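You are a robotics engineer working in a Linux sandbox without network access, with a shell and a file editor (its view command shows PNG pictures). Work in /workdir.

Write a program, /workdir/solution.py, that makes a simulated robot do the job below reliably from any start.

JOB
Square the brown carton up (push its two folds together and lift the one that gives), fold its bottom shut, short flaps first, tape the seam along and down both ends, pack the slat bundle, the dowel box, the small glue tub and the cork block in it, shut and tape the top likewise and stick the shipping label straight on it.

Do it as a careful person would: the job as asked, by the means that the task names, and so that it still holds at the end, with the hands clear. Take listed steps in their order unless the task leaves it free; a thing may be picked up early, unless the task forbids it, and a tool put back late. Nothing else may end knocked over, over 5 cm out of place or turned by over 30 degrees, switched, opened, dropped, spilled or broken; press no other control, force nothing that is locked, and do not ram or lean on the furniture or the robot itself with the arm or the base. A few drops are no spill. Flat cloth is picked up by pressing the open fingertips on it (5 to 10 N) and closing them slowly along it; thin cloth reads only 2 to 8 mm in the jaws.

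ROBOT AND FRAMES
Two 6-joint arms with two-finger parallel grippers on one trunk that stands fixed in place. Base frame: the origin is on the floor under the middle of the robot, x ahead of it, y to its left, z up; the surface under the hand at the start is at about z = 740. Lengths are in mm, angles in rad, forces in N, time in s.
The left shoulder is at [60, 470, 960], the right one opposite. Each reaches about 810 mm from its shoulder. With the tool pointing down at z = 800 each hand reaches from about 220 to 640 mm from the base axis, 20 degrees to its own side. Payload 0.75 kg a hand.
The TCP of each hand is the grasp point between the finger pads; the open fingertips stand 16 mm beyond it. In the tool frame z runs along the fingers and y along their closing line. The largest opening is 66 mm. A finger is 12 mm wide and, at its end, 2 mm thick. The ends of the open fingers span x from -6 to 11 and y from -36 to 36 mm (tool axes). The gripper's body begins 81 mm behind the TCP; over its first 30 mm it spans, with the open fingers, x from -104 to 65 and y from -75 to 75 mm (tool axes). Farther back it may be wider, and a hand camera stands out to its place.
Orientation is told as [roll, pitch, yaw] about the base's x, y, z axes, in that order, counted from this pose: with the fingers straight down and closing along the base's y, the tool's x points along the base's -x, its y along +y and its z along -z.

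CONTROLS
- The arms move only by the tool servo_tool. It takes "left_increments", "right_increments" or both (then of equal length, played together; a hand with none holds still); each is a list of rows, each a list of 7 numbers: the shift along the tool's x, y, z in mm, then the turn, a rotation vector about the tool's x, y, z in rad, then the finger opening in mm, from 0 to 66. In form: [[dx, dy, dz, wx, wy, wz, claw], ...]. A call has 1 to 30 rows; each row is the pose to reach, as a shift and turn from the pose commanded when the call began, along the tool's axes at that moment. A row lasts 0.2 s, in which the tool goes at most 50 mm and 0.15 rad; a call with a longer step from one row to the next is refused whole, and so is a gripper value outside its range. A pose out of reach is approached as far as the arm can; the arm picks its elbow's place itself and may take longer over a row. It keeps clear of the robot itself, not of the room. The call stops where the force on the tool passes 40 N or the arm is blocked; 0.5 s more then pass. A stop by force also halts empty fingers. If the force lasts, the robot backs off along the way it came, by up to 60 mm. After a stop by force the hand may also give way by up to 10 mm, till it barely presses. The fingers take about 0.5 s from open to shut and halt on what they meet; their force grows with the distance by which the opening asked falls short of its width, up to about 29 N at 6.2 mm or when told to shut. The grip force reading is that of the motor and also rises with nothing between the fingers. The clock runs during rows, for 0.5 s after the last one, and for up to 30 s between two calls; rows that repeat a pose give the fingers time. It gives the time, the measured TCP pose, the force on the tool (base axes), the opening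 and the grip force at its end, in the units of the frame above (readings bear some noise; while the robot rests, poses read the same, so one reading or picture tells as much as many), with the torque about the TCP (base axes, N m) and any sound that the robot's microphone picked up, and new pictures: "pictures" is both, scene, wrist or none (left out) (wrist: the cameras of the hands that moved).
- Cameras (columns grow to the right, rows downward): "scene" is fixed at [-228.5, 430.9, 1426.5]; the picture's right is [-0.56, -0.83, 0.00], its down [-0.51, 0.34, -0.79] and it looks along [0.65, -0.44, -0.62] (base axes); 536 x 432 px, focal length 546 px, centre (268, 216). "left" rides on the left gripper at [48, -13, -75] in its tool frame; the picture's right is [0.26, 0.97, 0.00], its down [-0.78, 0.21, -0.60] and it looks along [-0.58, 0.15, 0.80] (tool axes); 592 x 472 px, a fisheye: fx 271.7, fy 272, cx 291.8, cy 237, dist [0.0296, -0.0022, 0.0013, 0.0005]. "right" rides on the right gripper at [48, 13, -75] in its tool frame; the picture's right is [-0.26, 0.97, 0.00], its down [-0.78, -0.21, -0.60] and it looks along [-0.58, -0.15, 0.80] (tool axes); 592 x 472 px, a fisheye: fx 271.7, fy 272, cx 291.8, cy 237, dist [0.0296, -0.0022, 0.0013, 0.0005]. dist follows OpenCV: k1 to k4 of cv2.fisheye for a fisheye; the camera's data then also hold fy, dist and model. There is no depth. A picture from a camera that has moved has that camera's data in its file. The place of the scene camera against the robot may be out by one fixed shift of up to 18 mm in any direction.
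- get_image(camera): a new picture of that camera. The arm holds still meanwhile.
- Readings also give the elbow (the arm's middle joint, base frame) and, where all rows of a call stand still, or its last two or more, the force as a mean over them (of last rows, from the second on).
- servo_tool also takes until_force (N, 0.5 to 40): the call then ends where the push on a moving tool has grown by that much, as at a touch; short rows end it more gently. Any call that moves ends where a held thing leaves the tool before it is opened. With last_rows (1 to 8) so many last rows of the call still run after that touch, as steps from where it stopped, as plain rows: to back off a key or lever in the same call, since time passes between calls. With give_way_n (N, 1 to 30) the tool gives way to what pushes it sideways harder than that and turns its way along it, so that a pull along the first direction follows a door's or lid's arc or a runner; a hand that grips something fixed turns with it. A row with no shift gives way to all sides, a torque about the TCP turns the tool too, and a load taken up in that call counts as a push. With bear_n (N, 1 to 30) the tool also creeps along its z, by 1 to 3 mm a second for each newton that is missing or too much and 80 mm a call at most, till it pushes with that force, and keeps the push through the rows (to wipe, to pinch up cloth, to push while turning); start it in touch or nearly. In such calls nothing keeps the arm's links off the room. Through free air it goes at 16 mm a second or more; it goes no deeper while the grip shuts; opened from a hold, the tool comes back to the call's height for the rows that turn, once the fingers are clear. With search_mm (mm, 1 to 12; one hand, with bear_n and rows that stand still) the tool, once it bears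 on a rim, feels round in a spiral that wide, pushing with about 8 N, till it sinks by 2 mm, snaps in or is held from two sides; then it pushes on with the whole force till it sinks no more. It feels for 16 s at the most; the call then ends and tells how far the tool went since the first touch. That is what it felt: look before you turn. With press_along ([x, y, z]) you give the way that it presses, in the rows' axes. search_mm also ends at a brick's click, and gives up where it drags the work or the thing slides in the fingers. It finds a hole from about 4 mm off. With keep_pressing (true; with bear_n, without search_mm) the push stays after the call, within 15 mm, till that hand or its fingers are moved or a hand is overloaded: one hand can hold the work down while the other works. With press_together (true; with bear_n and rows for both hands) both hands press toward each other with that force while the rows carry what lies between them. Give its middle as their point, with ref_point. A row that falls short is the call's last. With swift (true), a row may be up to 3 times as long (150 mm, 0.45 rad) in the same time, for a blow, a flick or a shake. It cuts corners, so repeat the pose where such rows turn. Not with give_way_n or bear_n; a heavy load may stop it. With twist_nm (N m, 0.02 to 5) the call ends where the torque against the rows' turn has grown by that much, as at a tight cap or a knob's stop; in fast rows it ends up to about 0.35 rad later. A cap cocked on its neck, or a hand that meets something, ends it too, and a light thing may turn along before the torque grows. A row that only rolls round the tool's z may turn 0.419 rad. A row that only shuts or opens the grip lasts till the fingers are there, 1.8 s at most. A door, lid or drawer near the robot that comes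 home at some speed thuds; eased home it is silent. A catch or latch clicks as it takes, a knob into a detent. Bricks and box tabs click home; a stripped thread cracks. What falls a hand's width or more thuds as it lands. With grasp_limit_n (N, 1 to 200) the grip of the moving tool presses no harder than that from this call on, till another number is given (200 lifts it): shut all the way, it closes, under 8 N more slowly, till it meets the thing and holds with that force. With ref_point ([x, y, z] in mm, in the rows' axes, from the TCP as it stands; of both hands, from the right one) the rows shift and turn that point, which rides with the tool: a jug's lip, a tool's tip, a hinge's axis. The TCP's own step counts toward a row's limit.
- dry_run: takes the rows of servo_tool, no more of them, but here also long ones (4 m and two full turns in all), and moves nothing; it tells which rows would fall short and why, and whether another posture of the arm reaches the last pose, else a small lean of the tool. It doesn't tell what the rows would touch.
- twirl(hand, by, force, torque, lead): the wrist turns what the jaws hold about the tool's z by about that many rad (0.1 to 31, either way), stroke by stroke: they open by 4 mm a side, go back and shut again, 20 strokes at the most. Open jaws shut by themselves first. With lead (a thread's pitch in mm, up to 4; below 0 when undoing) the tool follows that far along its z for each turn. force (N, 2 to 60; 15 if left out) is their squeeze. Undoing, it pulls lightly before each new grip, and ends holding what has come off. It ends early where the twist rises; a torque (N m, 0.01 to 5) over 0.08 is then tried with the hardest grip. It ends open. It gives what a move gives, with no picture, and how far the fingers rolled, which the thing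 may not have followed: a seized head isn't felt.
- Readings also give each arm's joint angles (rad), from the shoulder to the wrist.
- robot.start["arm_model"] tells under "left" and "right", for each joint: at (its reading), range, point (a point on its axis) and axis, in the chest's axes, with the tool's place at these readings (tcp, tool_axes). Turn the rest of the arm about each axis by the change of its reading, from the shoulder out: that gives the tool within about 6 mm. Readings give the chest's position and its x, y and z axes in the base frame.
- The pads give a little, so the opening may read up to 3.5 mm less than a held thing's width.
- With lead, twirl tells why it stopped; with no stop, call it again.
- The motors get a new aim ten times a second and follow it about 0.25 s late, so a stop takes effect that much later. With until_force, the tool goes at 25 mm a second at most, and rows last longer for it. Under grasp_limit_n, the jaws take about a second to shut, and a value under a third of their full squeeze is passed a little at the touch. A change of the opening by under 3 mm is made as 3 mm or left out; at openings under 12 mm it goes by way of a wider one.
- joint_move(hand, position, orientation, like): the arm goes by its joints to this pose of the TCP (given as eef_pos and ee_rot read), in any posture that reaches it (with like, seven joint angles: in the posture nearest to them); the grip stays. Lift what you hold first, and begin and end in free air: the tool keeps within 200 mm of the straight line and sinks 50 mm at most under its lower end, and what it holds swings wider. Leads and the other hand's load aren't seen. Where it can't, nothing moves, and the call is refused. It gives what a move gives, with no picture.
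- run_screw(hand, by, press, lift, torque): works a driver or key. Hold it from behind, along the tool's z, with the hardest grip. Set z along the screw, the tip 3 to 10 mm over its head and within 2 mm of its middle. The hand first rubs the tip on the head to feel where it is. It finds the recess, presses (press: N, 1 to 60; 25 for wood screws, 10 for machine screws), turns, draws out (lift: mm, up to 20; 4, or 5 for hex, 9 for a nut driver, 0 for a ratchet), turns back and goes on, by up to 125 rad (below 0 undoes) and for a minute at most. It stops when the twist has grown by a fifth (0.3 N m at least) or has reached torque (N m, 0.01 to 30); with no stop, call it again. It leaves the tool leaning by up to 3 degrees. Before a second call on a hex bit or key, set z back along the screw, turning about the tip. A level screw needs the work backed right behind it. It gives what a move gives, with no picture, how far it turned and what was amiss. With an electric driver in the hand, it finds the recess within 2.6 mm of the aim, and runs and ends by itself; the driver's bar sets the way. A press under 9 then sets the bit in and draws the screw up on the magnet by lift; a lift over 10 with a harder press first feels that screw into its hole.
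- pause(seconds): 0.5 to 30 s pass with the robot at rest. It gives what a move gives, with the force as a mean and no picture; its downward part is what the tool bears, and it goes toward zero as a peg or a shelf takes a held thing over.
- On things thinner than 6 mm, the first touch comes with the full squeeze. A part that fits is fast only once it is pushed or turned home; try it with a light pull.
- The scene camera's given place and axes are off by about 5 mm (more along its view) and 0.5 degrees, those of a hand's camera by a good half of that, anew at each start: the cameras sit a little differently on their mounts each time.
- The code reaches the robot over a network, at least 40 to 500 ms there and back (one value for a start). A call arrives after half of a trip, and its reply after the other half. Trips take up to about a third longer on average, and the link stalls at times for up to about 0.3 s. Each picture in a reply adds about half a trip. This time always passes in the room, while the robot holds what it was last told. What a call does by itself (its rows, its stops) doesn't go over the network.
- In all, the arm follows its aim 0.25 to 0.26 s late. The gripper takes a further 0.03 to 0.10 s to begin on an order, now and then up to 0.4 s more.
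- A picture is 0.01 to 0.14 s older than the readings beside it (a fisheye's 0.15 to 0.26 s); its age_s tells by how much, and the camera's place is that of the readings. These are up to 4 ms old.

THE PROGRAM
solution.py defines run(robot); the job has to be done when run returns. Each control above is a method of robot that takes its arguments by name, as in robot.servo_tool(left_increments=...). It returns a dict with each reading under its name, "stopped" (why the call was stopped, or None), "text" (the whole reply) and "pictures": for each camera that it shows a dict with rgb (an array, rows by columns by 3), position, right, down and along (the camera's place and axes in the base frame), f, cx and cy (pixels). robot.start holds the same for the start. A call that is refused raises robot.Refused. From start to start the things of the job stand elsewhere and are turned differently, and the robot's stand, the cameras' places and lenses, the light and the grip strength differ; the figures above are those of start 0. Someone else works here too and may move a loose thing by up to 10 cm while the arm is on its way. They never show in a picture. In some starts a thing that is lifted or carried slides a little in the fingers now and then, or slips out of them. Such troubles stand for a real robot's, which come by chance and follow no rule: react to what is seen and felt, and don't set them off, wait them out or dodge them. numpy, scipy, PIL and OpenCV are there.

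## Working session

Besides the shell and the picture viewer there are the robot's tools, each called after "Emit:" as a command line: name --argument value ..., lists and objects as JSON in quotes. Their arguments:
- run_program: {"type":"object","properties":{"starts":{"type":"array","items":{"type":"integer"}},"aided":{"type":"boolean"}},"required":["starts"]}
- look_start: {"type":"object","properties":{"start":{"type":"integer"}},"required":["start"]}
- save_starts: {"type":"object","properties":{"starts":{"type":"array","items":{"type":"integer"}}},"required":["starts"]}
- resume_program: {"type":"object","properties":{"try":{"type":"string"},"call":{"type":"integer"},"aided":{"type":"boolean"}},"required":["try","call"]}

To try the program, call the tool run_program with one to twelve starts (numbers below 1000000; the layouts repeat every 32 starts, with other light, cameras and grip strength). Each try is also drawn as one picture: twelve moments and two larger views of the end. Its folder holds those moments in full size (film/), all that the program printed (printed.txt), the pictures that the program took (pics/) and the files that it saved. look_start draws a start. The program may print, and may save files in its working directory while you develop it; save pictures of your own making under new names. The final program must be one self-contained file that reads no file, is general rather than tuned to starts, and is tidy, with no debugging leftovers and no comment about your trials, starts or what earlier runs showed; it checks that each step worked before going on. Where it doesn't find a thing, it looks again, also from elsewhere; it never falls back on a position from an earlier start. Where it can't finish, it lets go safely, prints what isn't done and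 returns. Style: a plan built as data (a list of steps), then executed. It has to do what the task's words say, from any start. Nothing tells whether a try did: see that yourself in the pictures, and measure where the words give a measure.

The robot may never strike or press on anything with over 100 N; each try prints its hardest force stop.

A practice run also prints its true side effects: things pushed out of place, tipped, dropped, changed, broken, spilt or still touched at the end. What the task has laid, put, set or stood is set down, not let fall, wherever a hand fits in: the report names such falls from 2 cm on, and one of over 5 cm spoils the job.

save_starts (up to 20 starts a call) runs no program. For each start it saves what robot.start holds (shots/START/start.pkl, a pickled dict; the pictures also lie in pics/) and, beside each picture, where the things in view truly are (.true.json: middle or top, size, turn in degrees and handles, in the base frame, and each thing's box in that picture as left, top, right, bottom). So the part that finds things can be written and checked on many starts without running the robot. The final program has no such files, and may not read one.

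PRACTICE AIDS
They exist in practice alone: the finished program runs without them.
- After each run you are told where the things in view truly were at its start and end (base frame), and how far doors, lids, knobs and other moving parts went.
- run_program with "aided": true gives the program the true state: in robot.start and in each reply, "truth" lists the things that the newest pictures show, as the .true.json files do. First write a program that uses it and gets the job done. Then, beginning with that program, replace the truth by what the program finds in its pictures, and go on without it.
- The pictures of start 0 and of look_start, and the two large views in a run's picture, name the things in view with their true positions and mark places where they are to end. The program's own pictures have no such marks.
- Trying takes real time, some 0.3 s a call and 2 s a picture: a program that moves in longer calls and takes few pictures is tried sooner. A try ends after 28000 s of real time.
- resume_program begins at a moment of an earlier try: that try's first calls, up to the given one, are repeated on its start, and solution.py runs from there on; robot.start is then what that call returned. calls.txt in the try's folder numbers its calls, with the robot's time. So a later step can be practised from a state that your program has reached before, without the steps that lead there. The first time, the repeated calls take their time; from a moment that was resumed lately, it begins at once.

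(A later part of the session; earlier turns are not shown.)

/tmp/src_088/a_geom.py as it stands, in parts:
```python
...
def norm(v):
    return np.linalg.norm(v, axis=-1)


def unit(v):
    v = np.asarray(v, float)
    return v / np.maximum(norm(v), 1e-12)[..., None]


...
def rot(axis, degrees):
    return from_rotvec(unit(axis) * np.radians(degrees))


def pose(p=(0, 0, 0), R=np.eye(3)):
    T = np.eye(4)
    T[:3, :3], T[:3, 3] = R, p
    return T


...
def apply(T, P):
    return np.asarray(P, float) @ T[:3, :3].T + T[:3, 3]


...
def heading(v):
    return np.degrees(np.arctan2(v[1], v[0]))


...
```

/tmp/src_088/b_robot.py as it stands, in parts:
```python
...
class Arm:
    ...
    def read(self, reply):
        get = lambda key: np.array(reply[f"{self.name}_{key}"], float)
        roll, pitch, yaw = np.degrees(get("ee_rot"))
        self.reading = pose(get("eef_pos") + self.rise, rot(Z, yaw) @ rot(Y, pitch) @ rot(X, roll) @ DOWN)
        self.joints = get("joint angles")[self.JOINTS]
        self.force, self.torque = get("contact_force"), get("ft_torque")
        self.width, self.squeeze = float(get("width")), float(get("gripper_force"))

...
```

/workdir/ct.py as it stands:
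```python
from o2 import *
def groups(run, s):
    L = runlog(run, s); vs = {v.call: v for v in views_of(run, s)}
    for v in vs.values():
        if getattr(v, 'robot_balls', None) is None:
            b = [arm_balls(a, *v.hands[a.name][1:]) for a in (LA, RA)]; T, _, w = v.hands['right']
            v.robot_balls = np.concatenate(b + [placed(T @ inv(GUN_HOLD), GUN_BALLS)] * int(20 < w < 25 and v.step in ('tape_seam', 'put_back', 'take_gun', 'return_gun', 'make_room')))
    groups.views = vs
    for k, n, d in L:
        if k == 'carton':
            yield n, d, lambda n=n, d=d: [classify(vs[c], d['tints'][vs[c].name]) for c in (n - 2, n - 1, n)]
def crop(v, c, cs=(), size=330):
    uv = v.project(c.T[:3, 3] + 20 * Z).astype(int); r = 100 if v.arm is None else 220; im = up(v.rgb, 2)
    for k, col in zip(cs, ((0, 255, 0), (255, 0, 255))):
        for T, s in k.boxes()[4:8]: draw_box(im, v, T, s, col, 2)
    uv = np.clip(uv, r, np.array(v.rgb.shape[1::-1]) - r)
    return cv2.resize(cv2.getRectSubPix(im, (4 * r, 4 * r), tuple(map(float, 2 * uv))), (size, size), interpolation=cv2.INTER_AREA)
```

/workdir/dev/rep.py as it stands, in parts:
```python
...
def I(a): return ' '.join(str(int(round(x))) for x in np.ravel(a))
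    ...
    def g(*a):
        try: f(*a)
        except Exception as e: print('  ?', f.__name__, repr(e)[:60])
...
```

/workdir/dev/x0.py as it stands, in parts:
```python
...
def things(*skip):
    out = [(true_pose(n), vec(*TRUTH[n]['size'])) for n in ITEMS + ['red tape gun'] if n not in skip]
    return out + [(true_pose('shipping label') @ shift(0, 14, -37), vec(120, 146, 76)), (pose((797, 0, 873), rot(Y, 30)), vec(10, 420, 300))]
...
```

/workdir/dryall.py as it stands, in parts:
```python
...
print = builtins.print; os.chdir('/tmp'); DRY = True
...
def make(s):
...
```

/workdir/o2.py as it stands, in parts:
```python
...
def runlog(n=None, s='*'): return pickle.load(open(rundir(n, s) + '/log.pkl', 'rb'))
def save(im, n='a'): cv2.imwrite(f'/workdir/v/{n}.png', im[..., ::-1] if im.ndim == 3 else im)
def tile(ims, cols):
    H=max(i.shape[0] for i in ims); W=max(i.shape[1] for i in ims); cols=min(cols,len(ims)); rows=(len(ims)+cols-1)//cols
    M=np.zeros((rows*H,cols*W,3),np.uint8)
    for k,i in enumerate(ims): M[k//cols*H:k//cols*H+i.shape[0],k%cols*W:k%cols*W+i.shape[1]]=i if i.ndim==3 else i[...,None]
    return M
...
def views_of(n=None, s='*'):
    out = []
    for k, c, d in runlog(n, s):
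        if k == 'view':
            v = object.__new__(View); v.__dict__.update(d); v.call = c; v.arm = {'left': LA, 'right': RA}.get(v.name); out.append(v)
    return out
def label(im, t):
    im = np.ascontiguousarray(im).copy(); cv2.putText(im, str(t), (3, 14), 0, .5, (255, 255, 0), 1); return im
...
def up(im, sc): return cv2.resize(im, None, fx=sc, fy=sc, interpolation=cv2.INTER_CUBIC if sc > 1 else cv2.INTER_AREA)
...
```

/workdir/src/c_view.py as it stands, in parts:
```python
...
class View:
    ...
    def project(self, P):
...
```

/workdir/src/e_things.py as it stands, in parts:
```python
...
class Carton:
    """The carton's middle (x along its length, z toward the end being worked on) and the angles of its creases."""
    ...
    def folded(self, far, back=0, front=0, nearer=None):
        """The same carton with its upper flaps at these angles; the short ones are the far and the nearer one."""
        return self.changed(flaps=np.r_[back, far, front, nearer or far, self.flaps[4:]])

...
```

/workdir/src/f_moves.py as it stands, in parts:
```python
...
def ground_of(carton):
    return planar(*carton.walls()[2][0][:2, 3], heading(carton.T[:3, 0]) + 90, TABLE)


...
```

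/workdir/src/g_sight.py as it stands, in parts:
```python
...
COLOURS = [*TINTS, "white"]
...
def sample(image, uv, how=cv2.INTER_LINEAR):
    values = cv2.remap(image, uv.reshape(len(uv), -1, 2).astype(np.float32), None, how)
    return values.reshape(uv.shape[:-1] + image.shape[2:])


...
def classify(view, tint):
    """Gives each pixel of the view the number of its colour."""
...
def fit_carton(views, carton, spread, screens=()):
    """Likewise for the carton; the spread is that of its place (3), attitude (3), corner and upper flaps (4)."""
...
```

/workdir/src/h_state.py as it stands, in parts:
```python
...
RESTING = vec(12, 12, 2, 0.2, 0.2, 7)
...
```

```bash
cd /workdir && grep -n 'dowel' runs/089_start34/out.txt | cut -c1-150; grep -n 'slat' runs/083_start9/out.txt | cut -c1-150 | head -5; cat > /tmp/a.py <<'E'
import glob,re,json,numpy as np
for d in sorted(glob.glob('/workdir/runs/08[3-9]_*')):
    s=int(d.split('start')[1].split('_')[0]); th={}
    for c in ['scene','left','right']:
        for t in json.load(open(f'/workdir/shots/{s%32}/pics/000_{c}.true.json'))['things']: th.setdefault(t['name'],t)
    t=th['brown carton']; a=np.radians(t['yaw']); p=np.array(t['centre'][:2])
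    l=[l for l in open(d+'/out.txt') if l.strip().startswith('C#')]
    print(d[14:], (p+75*np.array([np.sin(a),-np.cos(a)])).round(), round(t['yaw']-90), l and l[0].split()[3:7])
E
python3 /tmp/a.py; cat dryall.py; cat da.sh
```

```text
1:  F leaflet 0.43  F carton 0.63  F gun 0.77  F feeder 0.48  F slat 0.61  F dowel 0.57  F tub 0.79  F cork 0.72
3:  found gun 1.6 feeder 0.9 slat 0.8 dowel 0.8 tub 0.4 cork 0.3
131:  L#373 dowel 3 0.36 342 513 757 y-45 e 8 9 0 y5
132:  L#375 dowel 8 0.48 355 524 757 y-48 e 21 20 0 y1
134:  L#381 dowel 36 0.59 334 504 756 y-50 e -1 1 -1 y-0
135:  L#383 dowel 38 0.61 334 505 756 y-50 e -1 1 -1 y-0
137:  L#386 dowel 40 0.61 334 503 756 y-50 e 0 0 -1 y-0
138:  grip dowel 50.9 10.1 [-0.7  0.  -1.1]
142:  G#400 dowel 25 0.52 d -3 0 -3 r [-1.2 -1.9 -0.5] w50.9 true -5 1 -4
144:  P dowel True 42 -28 -25 yaw 90 tilt 0
145:  in dowel 0.63 44 -26 -22
146:CK 6.0 dowel call 409 t=792
2:  F leaflet 0.38  F carton 0.53  F gun 0.62  F feeder 0.38  F slat 0.66  F dowel 0.7  F tub 0.7  F cork 0.62
4:  found gun 2.2 feeder 1.7 slat 2.0 dowel 1.1 tub 0.3 cork 0.2
6:  L#46 slat 111 0.71 430 175 755 y179 e 0 -1 0 y0
8:  spot slat 8.0 (array([410., 240.]), 0)
9:  L#48 slat 112 0.72 430 175 755 y179 e 0 -1 0 y0
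083_start0 [354.  18.] -162 ['451', '-29', '747', 'y-72']
083_start15 [358.  75.] -180 []
083_start5 [372. 216.] -166 ['458', '163', '748', 'y-76']
"""dryall.py LAYOUTS STEPS: kinematic run on layouts from shots"""
import sys, glob, os, builtins
exec(compile(open('/workdir/solution.py').read(), 'solution.py', 'exec'))
print = builtins.print; os.chdir('/tmp'); DRY = True
ROWS = [0]
def _set(a, q):
    a.q, a.aim, a.joints = q, a.fk(q), q - a.offset; a.reading = a.fk(a.joints)
def play(self, tracks, **o):
    ROWS[0] += max(map(len, tracks.values())) + 3
    ms = []
    for k in range(max(map(len, tracks.values()))):
        ms.append(ball_distance(*[loaded_balls(a, a.q, a.opening) for a in self.arms]))
        for a, rows in tracks.items():
            q, w, a.push = rows[min(k, len(rows) - 1)]
            d = gap(a.aim, a.fk(q))
            if d[0] > 48 or d[1] > 8.3 or abs(q - a.q).max() > .5: print('LONG ROW', a.name, d, q - a.q)
            _set(a, q); a.opening = w; a.width = (21 if a.name == 'right' else 50) if w == 0 and ('grasp_limit_n' in o or len(a.cargo) > 1) else w
    L, R = self.arms; m = ball_distance(*[loaded_balls(a, a.q, a.opening) for a in self.arms])
    m = min(m, *ms)
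    if m < 8: print('HANDS CLOSE', round(m), 'bare', round(ball_distance(*[arm_balls(a, a.q, a.opening) for a in self.arms])))
def jump(self, a, q): os.environ.get("J") and print("J", a.name, a.q, q, a.aim[:3, 3].round(), a.fk(q)[:3, 3].round()); _set(a, q); a.synced = True; ROWS[0] += 8
Robot.play, Robot.jump, Robot.look, Robot.call = play, jump, lambda *a: None, lambda *a, **k: dict(text='', stopped=None)
Robot.heard = property(lambda s: 'rip ' * 5 + 'snap', lambda s, v: None)
def _obs(s, *e, **k):
    s.carton = e[0] if e else s.carton
    if s.carton.T[2, 2] > .9 and s.carton.corner == 84: s.carton = s.carton.changed(corner=83)
    return s.carton
def _spot(s, name, *a, **k): s.things[name] = upright(s.things[name], TABLE + LOOKS[name][0]); return True
Job.observe, Job.spot, Job.glance, Job.see_grip = _obs, _spot, lambda *a, **k: [], lambda s, arm: s.held[arm][1]
import json
search = lambda *a: []
colour_misses = lambda *a: ([9], [9])
tape_contrast = lambda *a: np.ones(11) * 50
fit_thing = lambda v, n, T, *a: (50, .7, T)
def make(s):
    d = pickle.load(open(f'/workdir/shots/{s}/start.pkl', 'rb')); TRUTH.clear()
    for c in ['scene', 'left', 'right']:
        for t in json.load(open(f'/workdir/shots/{s}/pics/000_{c}.true.json'))['things']: TRUTH.setdefault(t['name'], dict(t, seen=0))
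    for k, v in json.load(open('/workdir/extra.json')).get(str(s), {}).items(): TRUTH.setdefault(k, v)
    if 'brown carton' not in TRUTH:
        g = ground_of(true_carton()); TRUTH['brown carton'] = dict(centre=g[:3, 3], yaw=heading(g[:3, 0]) - 90, seen=0)
    l = TRUTH['shipping label']['centre']
    TRUTH.setdefault('red tape gun', dict(centre=[520, l[1] + 170, 769], yaw=8)); TRUTH.setdefault('small glue tub', dict(centre=[600, 400, 757], yaw=8))
    job = Job(type('L', (), dict(start=d)))
    job.things = {k: true_pose(k) for k in NAMES if k != 'label'}; t = TRUTH.get('leaflet', dict(centre=[830, TRUTH['brown carton']['centre'][1] - 60, 873], yaw=-90))
    job.things['leaflet'] = planar(*t['centre'][:2], t['yaw'] + 90, 744) @ shift(-96, 0, 0); t = TRUTH['brown carton']
    job.carton = lying(planar(*t['centre'][:2], t['yaw'] + 90, TABLE), 2)
    job.ground = cv2.convexHull(np.float32(np.concatenate([apply(T, CORNERS * size) for T, size in job.boxes()])[:, :2]))
    for a in job.robot.arms: _set(a, HOME)
    return job
for s in eval(sys.argv[1]):
    job = make(s); out = []
    print = lambda *a, **k: out.append(str(round(max(a[1], -99))) if a[0] == '  pick' and not os.environ.get('V') else ' '.join(map(str, a))) if a[0] not in ('  touch', '  contact', '  grip', '  down', '  tape', '  in', '  label', '  feeder') else 0
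    try:
        for n, (title, steps) in enumerate(PLAN):
            if n == 0: continue
            if len(sys.argv) > 2 and str(n) not in sys.argv[2].split(','):
                if n == 2: job.carton = Carton(at_work(), 83)
                if n == 3: job.carton = Carton(at_work(), 87, [90] * 4 + [0] * 4)
                if n == 4: job.carton = at_packing().changed(corner=93)
                if 5 <= n <= 8: job.things.pop(steps[0].keywords['name'])
                if n == 9: job.homes.setdefault('gun', job.things['gun']); job.carton = Carton(at_work(47.5), 93, [90] * 8)
                continue
            out.append(f'|{n}:'); t = time.time()
            for step in steps: step(job)
            if time.time() - t > 15: out.append(f'({time.time() - t:.0f}s)')
    except Failure as e: out.append(f'FAIL {e}')
    builtins.print(s, *out, flush=True, sep=os.environ.get('V') and '\n' or ' ')
#!/bin/bash
cd /workdir; export EX=${EX:--999} OMP_NUM_THREADS=1 OPENBLAS_NUM_THREADS=1
timeout 560 python3 dryall.py "list($1)[::2]" "${@:2}" > /tmp/d0.txt 2>&1 & timeout 560 python3 dryall.py "list($1)[1::2]" "${@:2}" > /tmp/d1.txt 2>&1; wait; cat /tmp/d0.txt /tmp/d1.txt | sort -s -nTraceback (most recent call last):
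  File "/tmp/a.py", line 6, in <module>
    t=th['brown carton']; a=np.radians(t['yaw']); p=np.array(t['centre'][:2])
      ~~^^^^^^^^^^^^^^^^
KeyError: 'brown carton'
```

```bash
cd /workdir && sed -i "s/t=th\['brown carton'\]; a=np.radians(t\['yaw'\])/t=th.get('brown carton',dict(yaw=0,centre=[0,0])); a=np.radians(t['yaw']+90)/; s/round(t\['yaw'\]-90)/round(t['yaw'])/" /tmp/a.py && python3 /tmp/a.py | grep -v '\[\]$'; cat > /tmp/b.py <<'E'
import sys; sys.argv=['x','[]']
exec(open('/workdir/dryall.py').read())
for s in range(32):
    j=make(s); g=ground_of(j.carton); r=apply(g,(0,-262,0))[:2]; d=r-(60,-470); t=abs(np.cross(unit(d),g[:2,1]))
    l=apply(g,(0,112,0))[:2]; dl=l-(60,470); tl=abs(np.cross(unit(dl),g[:2,1]))
    print(s, I(j.carton.T[:2,3]), round(heading(j.carton.T[:,0])), 'R', I(r), round((norm(d)/1000)**2*t,2), 'L', I(l), round((norm(dl)/1000)**2*tl,2), '|', *[f"{k[0]} {I(T[:2,3])}" for k,T in j.things.items() if k in ('gun','feeder')])
E
python3 /tmp/b.py 2>&1 | grep -v Deprec
```

```text
083_start0 [448. -30.] -72 ['451', '-29', '747', 'y-72']
083_start5 [463. 161.] -76 ['458', '163', '748', 'y-76']
083_start9 [75. -0.] 0 ['511', '-111', '747', 'y-92']
084_start10 [323.  -1.] -95 ['318', '-3', '746', 'y-96']
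084_start15 [433.   0.] -90 ['433', '-4', '747', 'y-91']
084_start24 [433. -50.] -90 ['431', '-53', '746', 'y-91']
085_start0 [448. -30.] -72 ['451', '-29', '747', 'y-72']
085_start15 [433.   0.] -90 ['432', '-4', '747', 'y-91']
085_start8 [75. -0.] 0 ['471', '-35', '747', 'y-114']
085_start9 [75. -0.] 0 ['512', '-111', '748', 'y-92']
088_start0 [448. -30.] -72 ['451', '-29', '747', 'y-72']
089_start32 [448. -30.] -72 ['450', '-30', '747', 'y-72']
089_start33 [466.  60.] -58 ['467', '61', '746', 'y-58']
089_start34 [388.  19.] -104 ['387', '23', '747', 'y-103']
089_start35 [396.  17.] -116 ['396', '17', '747', 'y-116']
089_start36 [410.  15.] -94 ['403', '16', '747', 'y-94']
089_start37 [463. 161.] -76 ['458', '162', '747', 'y-76']
089_start38 [424.  84.] -96 ['427', '83', '746', 'y-96']
089_start39 [75. -0.] 0 ['483', '51', '747', 'y-90']
  j=make(s); g=ground_of(j.carton); r=apply(g,(0,-262,0))[:2]; d=r-(60,-470); t=abs(np.cross(unit(d),g[:2,1]))
  l=apply(g,(0,112,0))[:2]; dl=l-(60,470); tl=abs(np.cross(unit(dl),g[:2,1]))
0 448 -30 -72 R 506 -208 0.26 L 390 148 0.1 | g 489 -379 f 438 -535
1 466 60 -58 R 565 -98 0.39 L 367 219 0.05 | g 483 -215 f 642 -399
2 388 19 -104 R 343 -162 0.08 L 433 201 0.2 | g 518 -211 f 396 -437
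3 396 17 -116 R 314 -151 0.04 L 478 185 0.25 | g 460 -231 f 393 -426
4 410 15 -94 R 397 -171 0.14 L 423 202 0.17 | g 520 -285 f 478 -455
5 463 161 -76 R 508 -20 0.35 L 418 343 0.12 | g 609 -200 f 610 -351
6 424 84 -96 R 405 -102 0.15 L 444 270 0.17 | g 520 -194 f 482 -364
7 483 50 -90 R 483 -137 0.23 L 483 237 0.2 | g 520 -225 f 543 -395
8 471 -31 -113 R 399 -203 0.09 L 543 142 0.33 | g 512 -306 f 552 -498
9 513 -112 -92 R 507 -299 0.21 L 520 75 0.29 | g 509 -398 f 534 -564
10 323 -1 -95 R 307 -187 0.08 L 340 186 0.12 | g 448 -270 f 503 -483
11 483 -50 -90 R 483 -237 0.2 L 483 137 0.23 | g 520 -325 f 543 -495
12 485 2 -92 R 478 -185 0.21 L 491 189 0.23 | g 520 -325 f 543 -495
13 406 77 -98 R 380 -108 0.13 L 432 262 0.17 | g 469 -195 f 449 -406
14 447 101 -93 R 437 -86 0.19 L 457 288 0.18 | g 520 -225 f 543 -395
15 433 0 -90 R 433 -187 0.17 L 433 187 0.17 | g 462 -291 f 493 -445
16 344 63 -97 R 321 -123 0.09 L 367 248 0.13 | g 447 -185 f 404 -354
17 430 29 -69 R 497 -146 0.29 L 363 204 0.08 | g 531 -237 f 394 -417
18 447 125 -106 R 397 -55 0.11 L 498 305 0.22 | g 542 -156 f 489 -360
19 311 -108 -97 R 288 -294 0.06 L 334 77 0.15 | g 496 -402 f 509 -571
20 340 -41 -105 R 291 -222 0.05 L 388 139 0.19 | g 440 -283 f 329 -475
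21 473 -70 -82 R 499 -255 0.23 L 447 115 0.18 | g 571 -373 f 631 -584
22 435 38 -95 R 419 -148 0.16 L 452 225 0.19 | g 462 -241 f 493 -395
23 353 48 -83 R 376 -138 0.16 L 330 233 0.09 | g 520 -257 f 477 -427
24 433 -50 -90 R 433 -237 0.16 L 433 137 0.19 | g 462 -341 f 493 -495
25 415 -50 -83 R 438 -236 0.18 L 392 135 0.14 | g 513 -339 f 409 -521
26 393 -6 -71 R 454 -183 0.23 L 333 171 0.06 | g 520 -299 f 542 -469
27 418 111 -84 R 437 -75 0.23 L 398 297 0.12 | g 499 -170 f 545 -418
28 415 24 -112 R 345 -150 0.06 L 485 197 0.25 | g 520 -254 f 532 -424
29 441 -26 -85 R 457 -212 0.2 L 424 161 0.16 | g 520 -312 f 520 -482
30 466 95 -66 R 543 -76 0.37 L 390 265 0.08 | g 566 -226 f 481 -422
31 436 -12 -70 R 500 -188 0.27 L 372 163 0.08 | g 492 -278 f 649 -482
```

```bash
cd /workdir && awk '/CK 4.2/{f=1} f' runs/089_start32/out.txt | cut -c1-160; grep -h -B1 '^  in ' runs/089_*/out.txt | grep -v '^--' | paste - - | sed 's/  */ /g'; rm -f v/a.png; cat > /tmp/a.py <<'E'
from o2 import *
import re
ims=[]
for s,name in ((32,'slat'),(38,'slat'),(38,'cork')):
    vs=[v for v in views_of(89,s) if v.step==name]
    k=[i for i in range(len(vs)-3) if [v.name for v in vs[i:i+4]]==['left','scene','left','right'] and vs[i+3].call-vs[i].call==3][0 if s==32 else -1]
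    ims+=[label(up(v.rgb,.7),f'{s}:{v.call}{v.name}') for v in vs[k+1:k+4]]
save(tile(ims,3))
E
./py /tmp/a.py
```

```text
CK 4.2 park call 271 t=650
  L#273 slat 67 0.67 487 259 753 y-84 e 1 -1 -2 y0
  L#275 slat 67 0.66 487 259 753 y-84 e 1 -1 -2 y0
  pick 10.0 l0
  L#279 slat 40 0.65 487 258 753 y-85 e 0 -1 -2 y-1
  grip slat 45.4 22.2 [ 0.6 -0.1  0.3]
  pick -0.7 l0
  C#291 193 0.60 385 29 790 y-26 c92 [0 1 1 0] e2.6
  pick -1.3 l0
  G#294 slat 32 0.56 d -2 0 3 r [0.5 0.5 1.1] w45.4 true -1 0 3
  down -1 -1 -3 | 0 0 3
  P slat True -45 -2 -28 yaw 90 tilt 0
  in slat 0.33 -72 -1 3
Trying to pack the slat bundle: the slat is not in the carton.
  pick 20.0 l0
  pick 20.0 r0
  C#323 603 0.73 385 30 789 y-27 c93 [1 0 0 0] e1.4
  L#326 slat 0 0.00 347 47 755 y-116 e 4 0 -7 y0
  L#326 feeder 33 0.50 439 -534 815 y-85 e -1 1 0 y-0
  L#326 cork 29 0.58 409 395 752 y-34 e 0 1 -2 y1
  L#326 gun 114 0.78 495 -381 769 y-1
  L#326 tub 37 0.74 595 127 756 y-175 e -1 0 -1 y0
  L#326 dowel 12 0.61 333 245 756 y-153 e 0 0 -1 y0
CK 5.-1 start_afresh call 326 t=730
  in slat 0.28 -57 11 -2
  L#331 slat 1 0.32 393 -60 755 y-25 e 50 -107 -7 y-89
  pick 20.0 l0
  L#335 slat 1 0.31 393 -60 755 y-26 e 50 -107 -7 y-90
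  pick 20.0 l0
  L#339 slat 0 0.00 347 47 755 y-116 e 4 0 -7 y0
  pick 20.0 l0
  L#343 slat 0 0.00 347 47 755 y-116 e 4 0 -7 y0
  pick 20.0 l0
  L#347 slat 0 0.00 347 47 755 y-116 e 4 0 -7 y0
Trying to pack the slat bundle: the slat is not to be seen.
NOT DONE pack the slat bundle
 P slat True -45 -2 -28 yaw 90 tilt 0	 in slat 0.33 -72 -1 3
CK 5.-1 start_afresh call 326 t=730	 in slat 0.28 -57 11 -2
CK 4.2 park call 335 t=698	 in slat 0 []
 P slat True -45 -1 -28 yaw 89 tilt 0	 in slat 0.62 -46 -1 -25
 P dowel True 42 -28 -25 yaw 90 tilt 0	 in dowel 0.63 44 -26 -22
 P tub True -43 -37 4 yaw 179 tilt 0	 in tub 0.74 -43 -35 5
 P cork True 44 -26 6 yaw 90 tilt 0	 in cork 0.77 44 -25 6
 P slat True -44 0 -28 yaw -90 tilt 0	 in slat 0.53 -45 1 -25
 P dowel True 47 -26 -26 yaw -90 tilt 0	 in dowel 0.63 47 -26 -24
 P tub True -43 -36 5 yaw 115 tilt 0	 in tub 0.75 -44 -34 8
 P cork True 42 -26 5 yaw -91 tilt 0	 in cork 0.77 41 -27 4
CK 4.2 park call 350 t=792	 in slat 0 []
 P slat True -47 -1 -27 yaw -90 tilt 0	 in slat 0.5 -46 -2 -21
 P dowel True 42 -24 -25 yaw -90 tilt 0	 in dowel 0.61 45 -23 -23
 P tub True -48 -37 5 yaw 109 tilt 0	 in tub 0.74 -45 -37 8
 P cork True 44 -24 6 yaw 90 tilt 0	 in cork 0.77 45 -24 4
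 P slat True -43 -1 -27 yaw -89 tilt 0	 in slat 0.6 -45 0 -24
 P dowel True 42 -22 -24 yaw -90 tilt 0	 in dowel 0.73 41 -22 -25
 P tub True -42 -34 6 yaw -82 tilt 0	 in tub 0.8 -43 -33 7
 P cork True 43 -26 6 yaw 89 tilt 0	 in cork 0.79 42 -26 6
```

View /workdir/v/a.png

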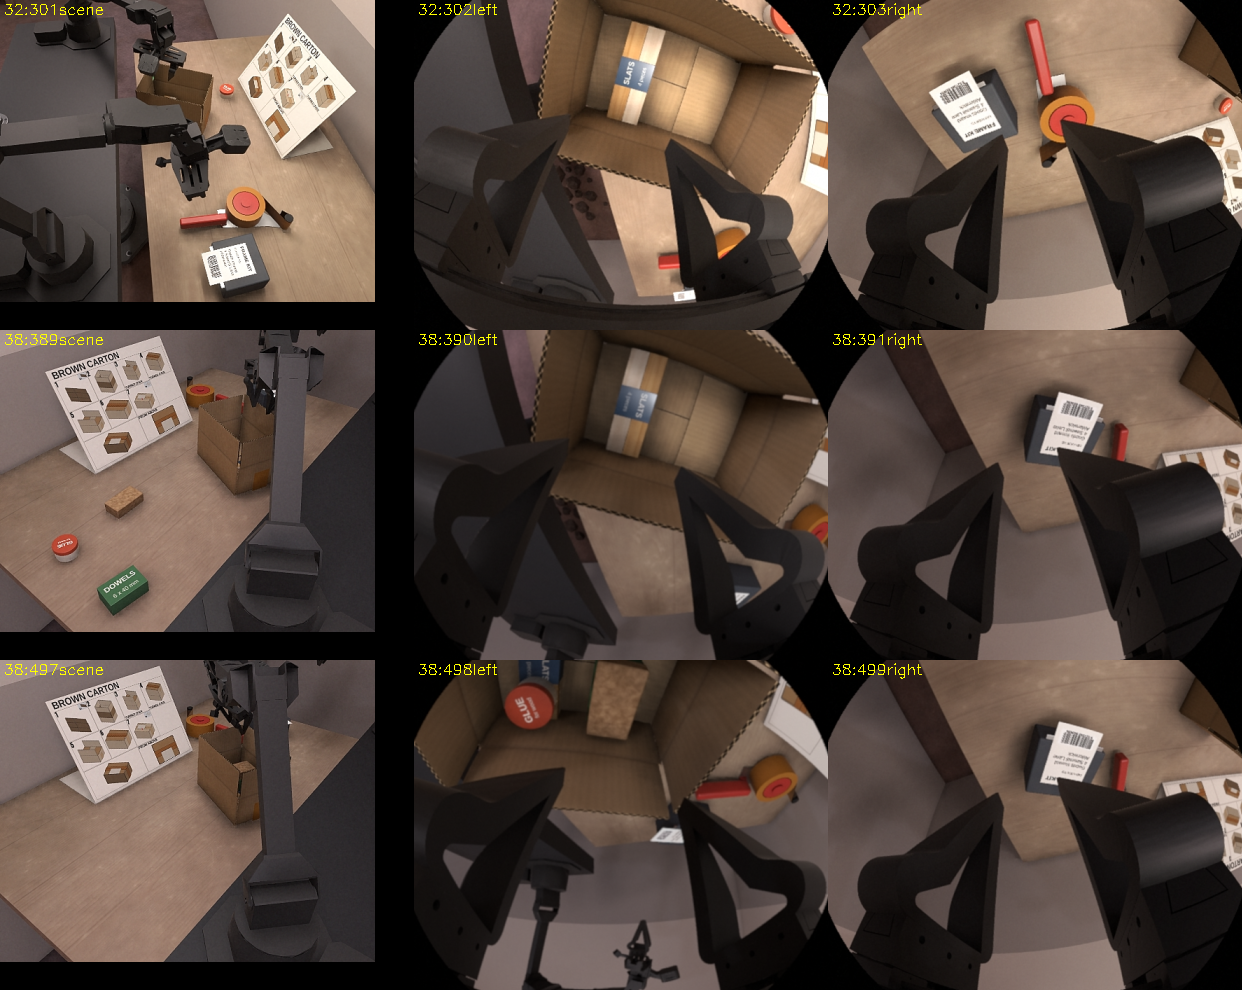

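```bash
cd /workdir && cat > /tmp/a.py <<'E'
from ct import *
for s in (32,34,35,38,39):
    L=runlog(89,s); t=[d for k,n,d in L if k=='carton'][0]['tints']; vs=[v for v in views_of(89,s) if v.step=='slat' and v.name=='left']
    fr=[d for k,n,d in L if k=='carton'][0]['frame']
    print(s,t['left'])
    for v in vs[:6:1]:
        g=v.truth['slat bundle']
        if g['seen']<v.call: continue
        T=fr@pose(g['centre'],rot(Z,g['yaw'])); classify(v,t['left'])
        P=apply(T,[(x,y,15) for x in np.linspace(-16,16,6) for y in np.linspace(-18,18,6)]); uv=v.project(P)
        c=sample(v.colours,uv,cv2.INTER_NEAREST); sh=np.median(sample(v.shades,uv),0)
        print('  ',v.call,(sh-np.r_[t['left'],0]).round(),{COLOURS[k]:int(n) for k,n in enumerate(np.bincount(c)) if n})
E
./py /tmp/a.py
```

```text
32 [20.12 19.34]
   273 [-36. -40. 473.] {'blue': 29, 'white': 7}
   275 [-37. -40. 472.] {'slate': 2, 'blue': 28, 'white': 6}
   279 [-27. -30. 470.] {'slate': 8, 'blue': 17, 'white': 11}
   290 [-38. -40. 462.] {'grey': 1, 'slate': 4, 'blue': 20, 'mint': 2, 'tan': 4, 'orange': 1, 'white': 4}
   294 [-35. -39. 468.] {'grey': 1, 'slate': 2, 'blue': 21, 'mint': 1, 'tan': 4, 'orange': 1, 'white': 6}
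   300 [-27. -28. 495.] {'slate': 10, 'blue': 14, 'white': 12}
34 [18.12 17.72]
   337 [-32. -34. 457.] {'slate': 13, 'blue': 23}
   340 [-32. -34. 464.] {'slate': 13, 'blue': 23}
   342 [-31. -34. 463.] {'slate': 13, 'blue': 23}
   346 [-40. -42. 401.] {'grey': 6, 'slate': 7, 'blue': 23}
   356 [-42. -41. 424.] {'grey': 4, 'slate': 5, 'blue': 17, 'table': 2, 'tan': 3, 'orange': 2, 'white': 3}
   361 [-41. -41. 419.] {'grey': 2, 'slate': 4, 'blue': 20, 'table': 1, 'tan': 4, 'orange': 2, 'white': 3}
35 [24.75 17.7 ]
   306 [-22. -22. 522.] {'slate': 7, 'blue': 1, 'white': 28}
   308 [-22. -22. 512.] {'slate': 14, 'blue': 1, 'white': 21}
   312 [  1.  -1. 471.] {'grey': 1, 'table': 35}
   320 [-42. -42. 449.] {'slate': 2, 'blue': 30, 'white': 4}
   323 [-43. -41. 418.] {'slate': 4, 'blue': 31, 'white': 1}
   333 [-41. -42. 409.] {'grey': 3, 'slate': 5, 'blue': 23, 'table': 1, 'tan': 3, 'white': 1}
38 [19.13 15.08]
   352 [-25. -25. 512.] {'slate': 7, 'blue': 8, 'white': 21}
   355 [-25. -25. 506.] {'slate': 11, 'blue': 8, 'white': 17}
   357 [-25. -25. 508.] {'slate': 10, 'blue': 8, 'white': 18}
   361 [-35. -40. 437.] {'slate': 8, 'blue': 28}
   373 [-28. -34. 418.] {'grey': 3, 'slate': 7, 'blue': 18, 'table': 2, 'tan': 2, 'white': 4}
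   379 [-25. -29. 428.] {'grey': 3, 'slate': 5, 'blue': 18, 'table': 3, 'tan': 2, 'white': 5}
39 [24.04 16.52]
   321 [-23. -24. 526.] {'slate': 5, 'white': 31}
   323 [-23. -24. 518.] {'slate': 9, 'white': 27}
   328 [-30. -37. 444.] {'slate': 10, 'blue': 25, 'white': 1}
   339 [-50. -45. 435.] {'slate': 2, 'blue': 27, 'tan': 3, 'white': 4}
   343 [-50. -47. 418.] {'grey': 3, 'slate': 1, 'blue': 24, 'tan': 3, 'white': 5}
   349 [-28. -30. 475.] {'slate': 13, 'blue': 17, 'white': 6}
```

```bash
cd /workdir && cp -r src /tmp/src_089 && cat > /tmp/a.py <<'E'
from ct import *
import time
def tell(c): return f"{c.T[:3,3].round()} c{c.corner:.0f} {c.flaps[:4].round()}"
for s,ns in ((36,(286,295)),(38,(769,)),(32,(323,))):
  for n,d,vs in groups(89,s):
    if n in ns:
        views=vs(); c=Carton(**d['expected'][0]); print(s,n)
        for fl in (0,9):
          for a in ((0,), (60,), (80, 10, 52), (85, 52, 52), (90, 90, 90)):
            t=time.time(); sc,sh,f=fit_carton(views,c.folded(*a),np.r_[RESTING,8,np.ones(4)+fl]); print('  ',fl,a,round(sc),round(sh,2),tell(f),round(time.time()-t,1))
E
./py /tmp/a.py; cat pt1.py | head -40
```

```text
36 286
   0 (0,) -44 0.36 [391. -63. 865.] c88 [-3. -0. -2.  0.] 2.7
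   0 (60,) 61 0.42 [391. -63. 863.] c88 [-2. 61. -2. 60.] 2.5
   0 (80, 10, 52) 198 0.53 [391. -62. 862.] c87 [10. 79. 61. 80.] 2.4
   0 (85, 52, 52) 245 0.56 [391. -62. 861.] c87 [53. 85. 60. 84.] 0.3
   0 (90, 90, 90) 295 0.61 [391. -63. 863.] c88 [90. 90. 89. 90.] 0.2
   9 (0,) 62 0.43 [392. -62. 863.] c88 [-2. 29. 32. 21.] 3.5
   9 (60,) 156 0.49 [391. -63. 863.] c88 [30. 72. 32. 81.] 3.7
   9 (80, 10, 52) 243 0.56 [391. -63. 862.] c87 [29. 75. 63. 81.] 1.5
   9 (85, 52, 52) 302 0.61 [391. -62. 862.] c88 [87. 85. 62. 80.] 1.6
   9 (90, 90, 90) 304 0.61 [391. -63. 862.] c87 [89. 76. 62. 81.] 1.3
36 295
   0 (0,) -19 0.39 [391. -63. 865.] c88 [-2.  0.  0.  0.] 2.2
   0 (60,) 18 0.42 [391. -63. 863.] c88 [-2. 60.  0. 60.] 2.1
   0 (80, 10, 52) 124 0.51 [392. -64. 860.] c88 [10. 79. 61. 80.] 2.1
   0 (85, 52, 52) 136 0.52 [391. -64. 859.] c87 [53. 85. 60. 84.] 2.1
   0 (90, 90, 90) 217 0.62 [391. -63. 863.] c88 [90. 90. 90. 90.] 0.2
   9 (0,) 17 0.42 [391. -63. 863.] c88 [ -2.  49.  31. -17.] 3.2
   9 (60,) 40 0.43 [392. -62. 862.] c88 [-2. 68. 24. 72.] 3.4
   9 (80, 10, 52) 164 0.55 [391. -64. 860.] c87 [30. 80. 63. 82.] 3.3
   9 (85, 52, 52) 201 0.59 [391. -64. 860.] c88 [88. 86. 63. 80.] 1.5
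   9 (90, 90, 90) 200 0.59 [391. -63. 862.] c88 [81. 89. 89. 82.] 1.2
38 769
   0 (0,) -139 0.33 [ 421. -100.  791.] c91 [-2. -1.  2.  3.] 2.5
   0 (60,) -15 0.39 [420. -99. 790.] c91 [-1. 62.  1. 60.] 2.4
   0 (80, 10, 52) 6 0.39 [420. -99. 790.] c91 [10. 80. 53. 80.] 2.4
   0 (85, 52, 52) 54 0.43 [420. -99. 789.] c91 [52. 85. 53. 85.] 2.2
   0 (90, 90, 90) 196 0.56 [420. -99. 789.] c90 [90. 90. 90. 90.] 1.3
   9 (0,) 24 0.42 [420. -99. 789.] c91 [20. 63. 72.  6.] 3.7
   9 (60,) 58 0.45 [420. -99. 789.] c90 [20. 73. 76. 79.] 3.9
   9 (80, 10, 52) -431 0.16 [415. -39. 790.] c115 [22. 89. 69. 93.] 3.7
   9 (85, 52, 52) 198 0.6 [420. -99. 788.] c90 [93. 92. 86. 91.] 3.6
   9 (90, 90, 90) 203 0.59 [420. -99. 789.] c90 [94. 92. 88. 90.] 3.2
32 323
   0 (0,) 577 0.71 [385.  30. 789.] c93 [ 1.  0.  0. -0.] 0.3
   0 (60,) 329 0.59 [385.  30. 789.] c92 [ 1. 60.  0. 59.] 0.3
   0 (80, 10, 52) 199 0.52 [385.  31. 789.] c93 [ 2. 81. 51. 80.] 2.3
   0 (85, 52, 52) 128 0.47 [385.  30. 788.] c92 [49. 86. 51. 85.] 2.4
   0 (90, 90, 90) 144 0.49 [385.  31. 787.] c93 [90. 90. 89. 90.] 2.5
   9 (0,) 573 0.71 [385.  30. 789.] c93 [ 1.  0. -0. -0.] 1.6
   9 (60,) 348 0.6 [385.  30. 789.] c92 [ 1. 37.  0. 54.] 1.8
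   9 (80, 10, 52) 254 0.56 [385.  31. 788.] c93 [ 1. 86. 52. 87.] 3.9
   9 (85, 52, 52) 133 0.47 [385.  30. 788.] c92 [48. 86. 51. 85.] 4.0
   9 (90, 90, 90) 135 0.48 [385.  31. 786.] c93 [90. 86. 87. 88.] 3.6
from tipfit import *
import time
NAMES = dict(slat='slat bundle', dowel='dowel box', tub='small glue tub', cork='cork block', gun='red tape gun', label='shipping label', carton='brown carton', leaflet='leaflet')
def prep(vs,more=()):
    for cam in ('left','right','scene'):
        t=table_tint([v for v in vs if v.name==cam])
        for v in [*vs,*more]:
            if v.name==cam: classify(v,t)
def tpose(th,k):
    t=th.get(NAMES[k])
    if t is None: return None
    return planar(*t['centre'][:2],t['yaw']+90*(k in('carton','leaflet')),TABLE+LOOKS[k][0])
PAL=np.array([(0,0,0),(90,90,140),(0,0,255),(0,200,0),(150,120,120),(230,190,60),(255,120,0),(255,0,0),(255,255,255)],np.uint8)
def overlay(v,boxes,sc=1):
    im=up(v.rgb,sc).copy()
    for T,size in boxes:
        p=apply(T,edge_pieces(size)); k=in_sight(v,p.mean(1),boxes)
        for a,b in (((v.project(p[k])+.5)*sc-.5)*16).astype(int): cv2.line(im,tuple(a),tuple((a+b)//2),(0,255,255),1,cv2.LINE_AA,4)
    return im
if __name__=='__main__':
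  for s in (0,2,5,9,19):
    r,vs=survey_of(82,s); t0=time.time(); prep(vs); th=vs[-1].truth; print(s,round(time.time()-t0,1))
    for k in LOOKS:
        t0=time.time(); c=list(search(vs,k)); t1=time.time(); G=tpose(th,k); T=c[0][1]
        if k=='carton' and T[0,0]<0: T=T@turn(Z,180,-75*Y)
        T,share=fit_thing(vs,k,T,vec(12,12,8,.1,.1,8))
        print(f'  {k:8}',np.round([a for a,b in c],2),f'{share:.2f}',T[:3,3].round() if G is None else f"{(T-G)[:3,3].round(1)} {wrap(heading(T[:,0])-heading(G[:,0]),180 if k in SIZES and k!='label' else 360):.1f}",f'{t1-t0:.1f}s {time.time()-t1:.1f}s')
```

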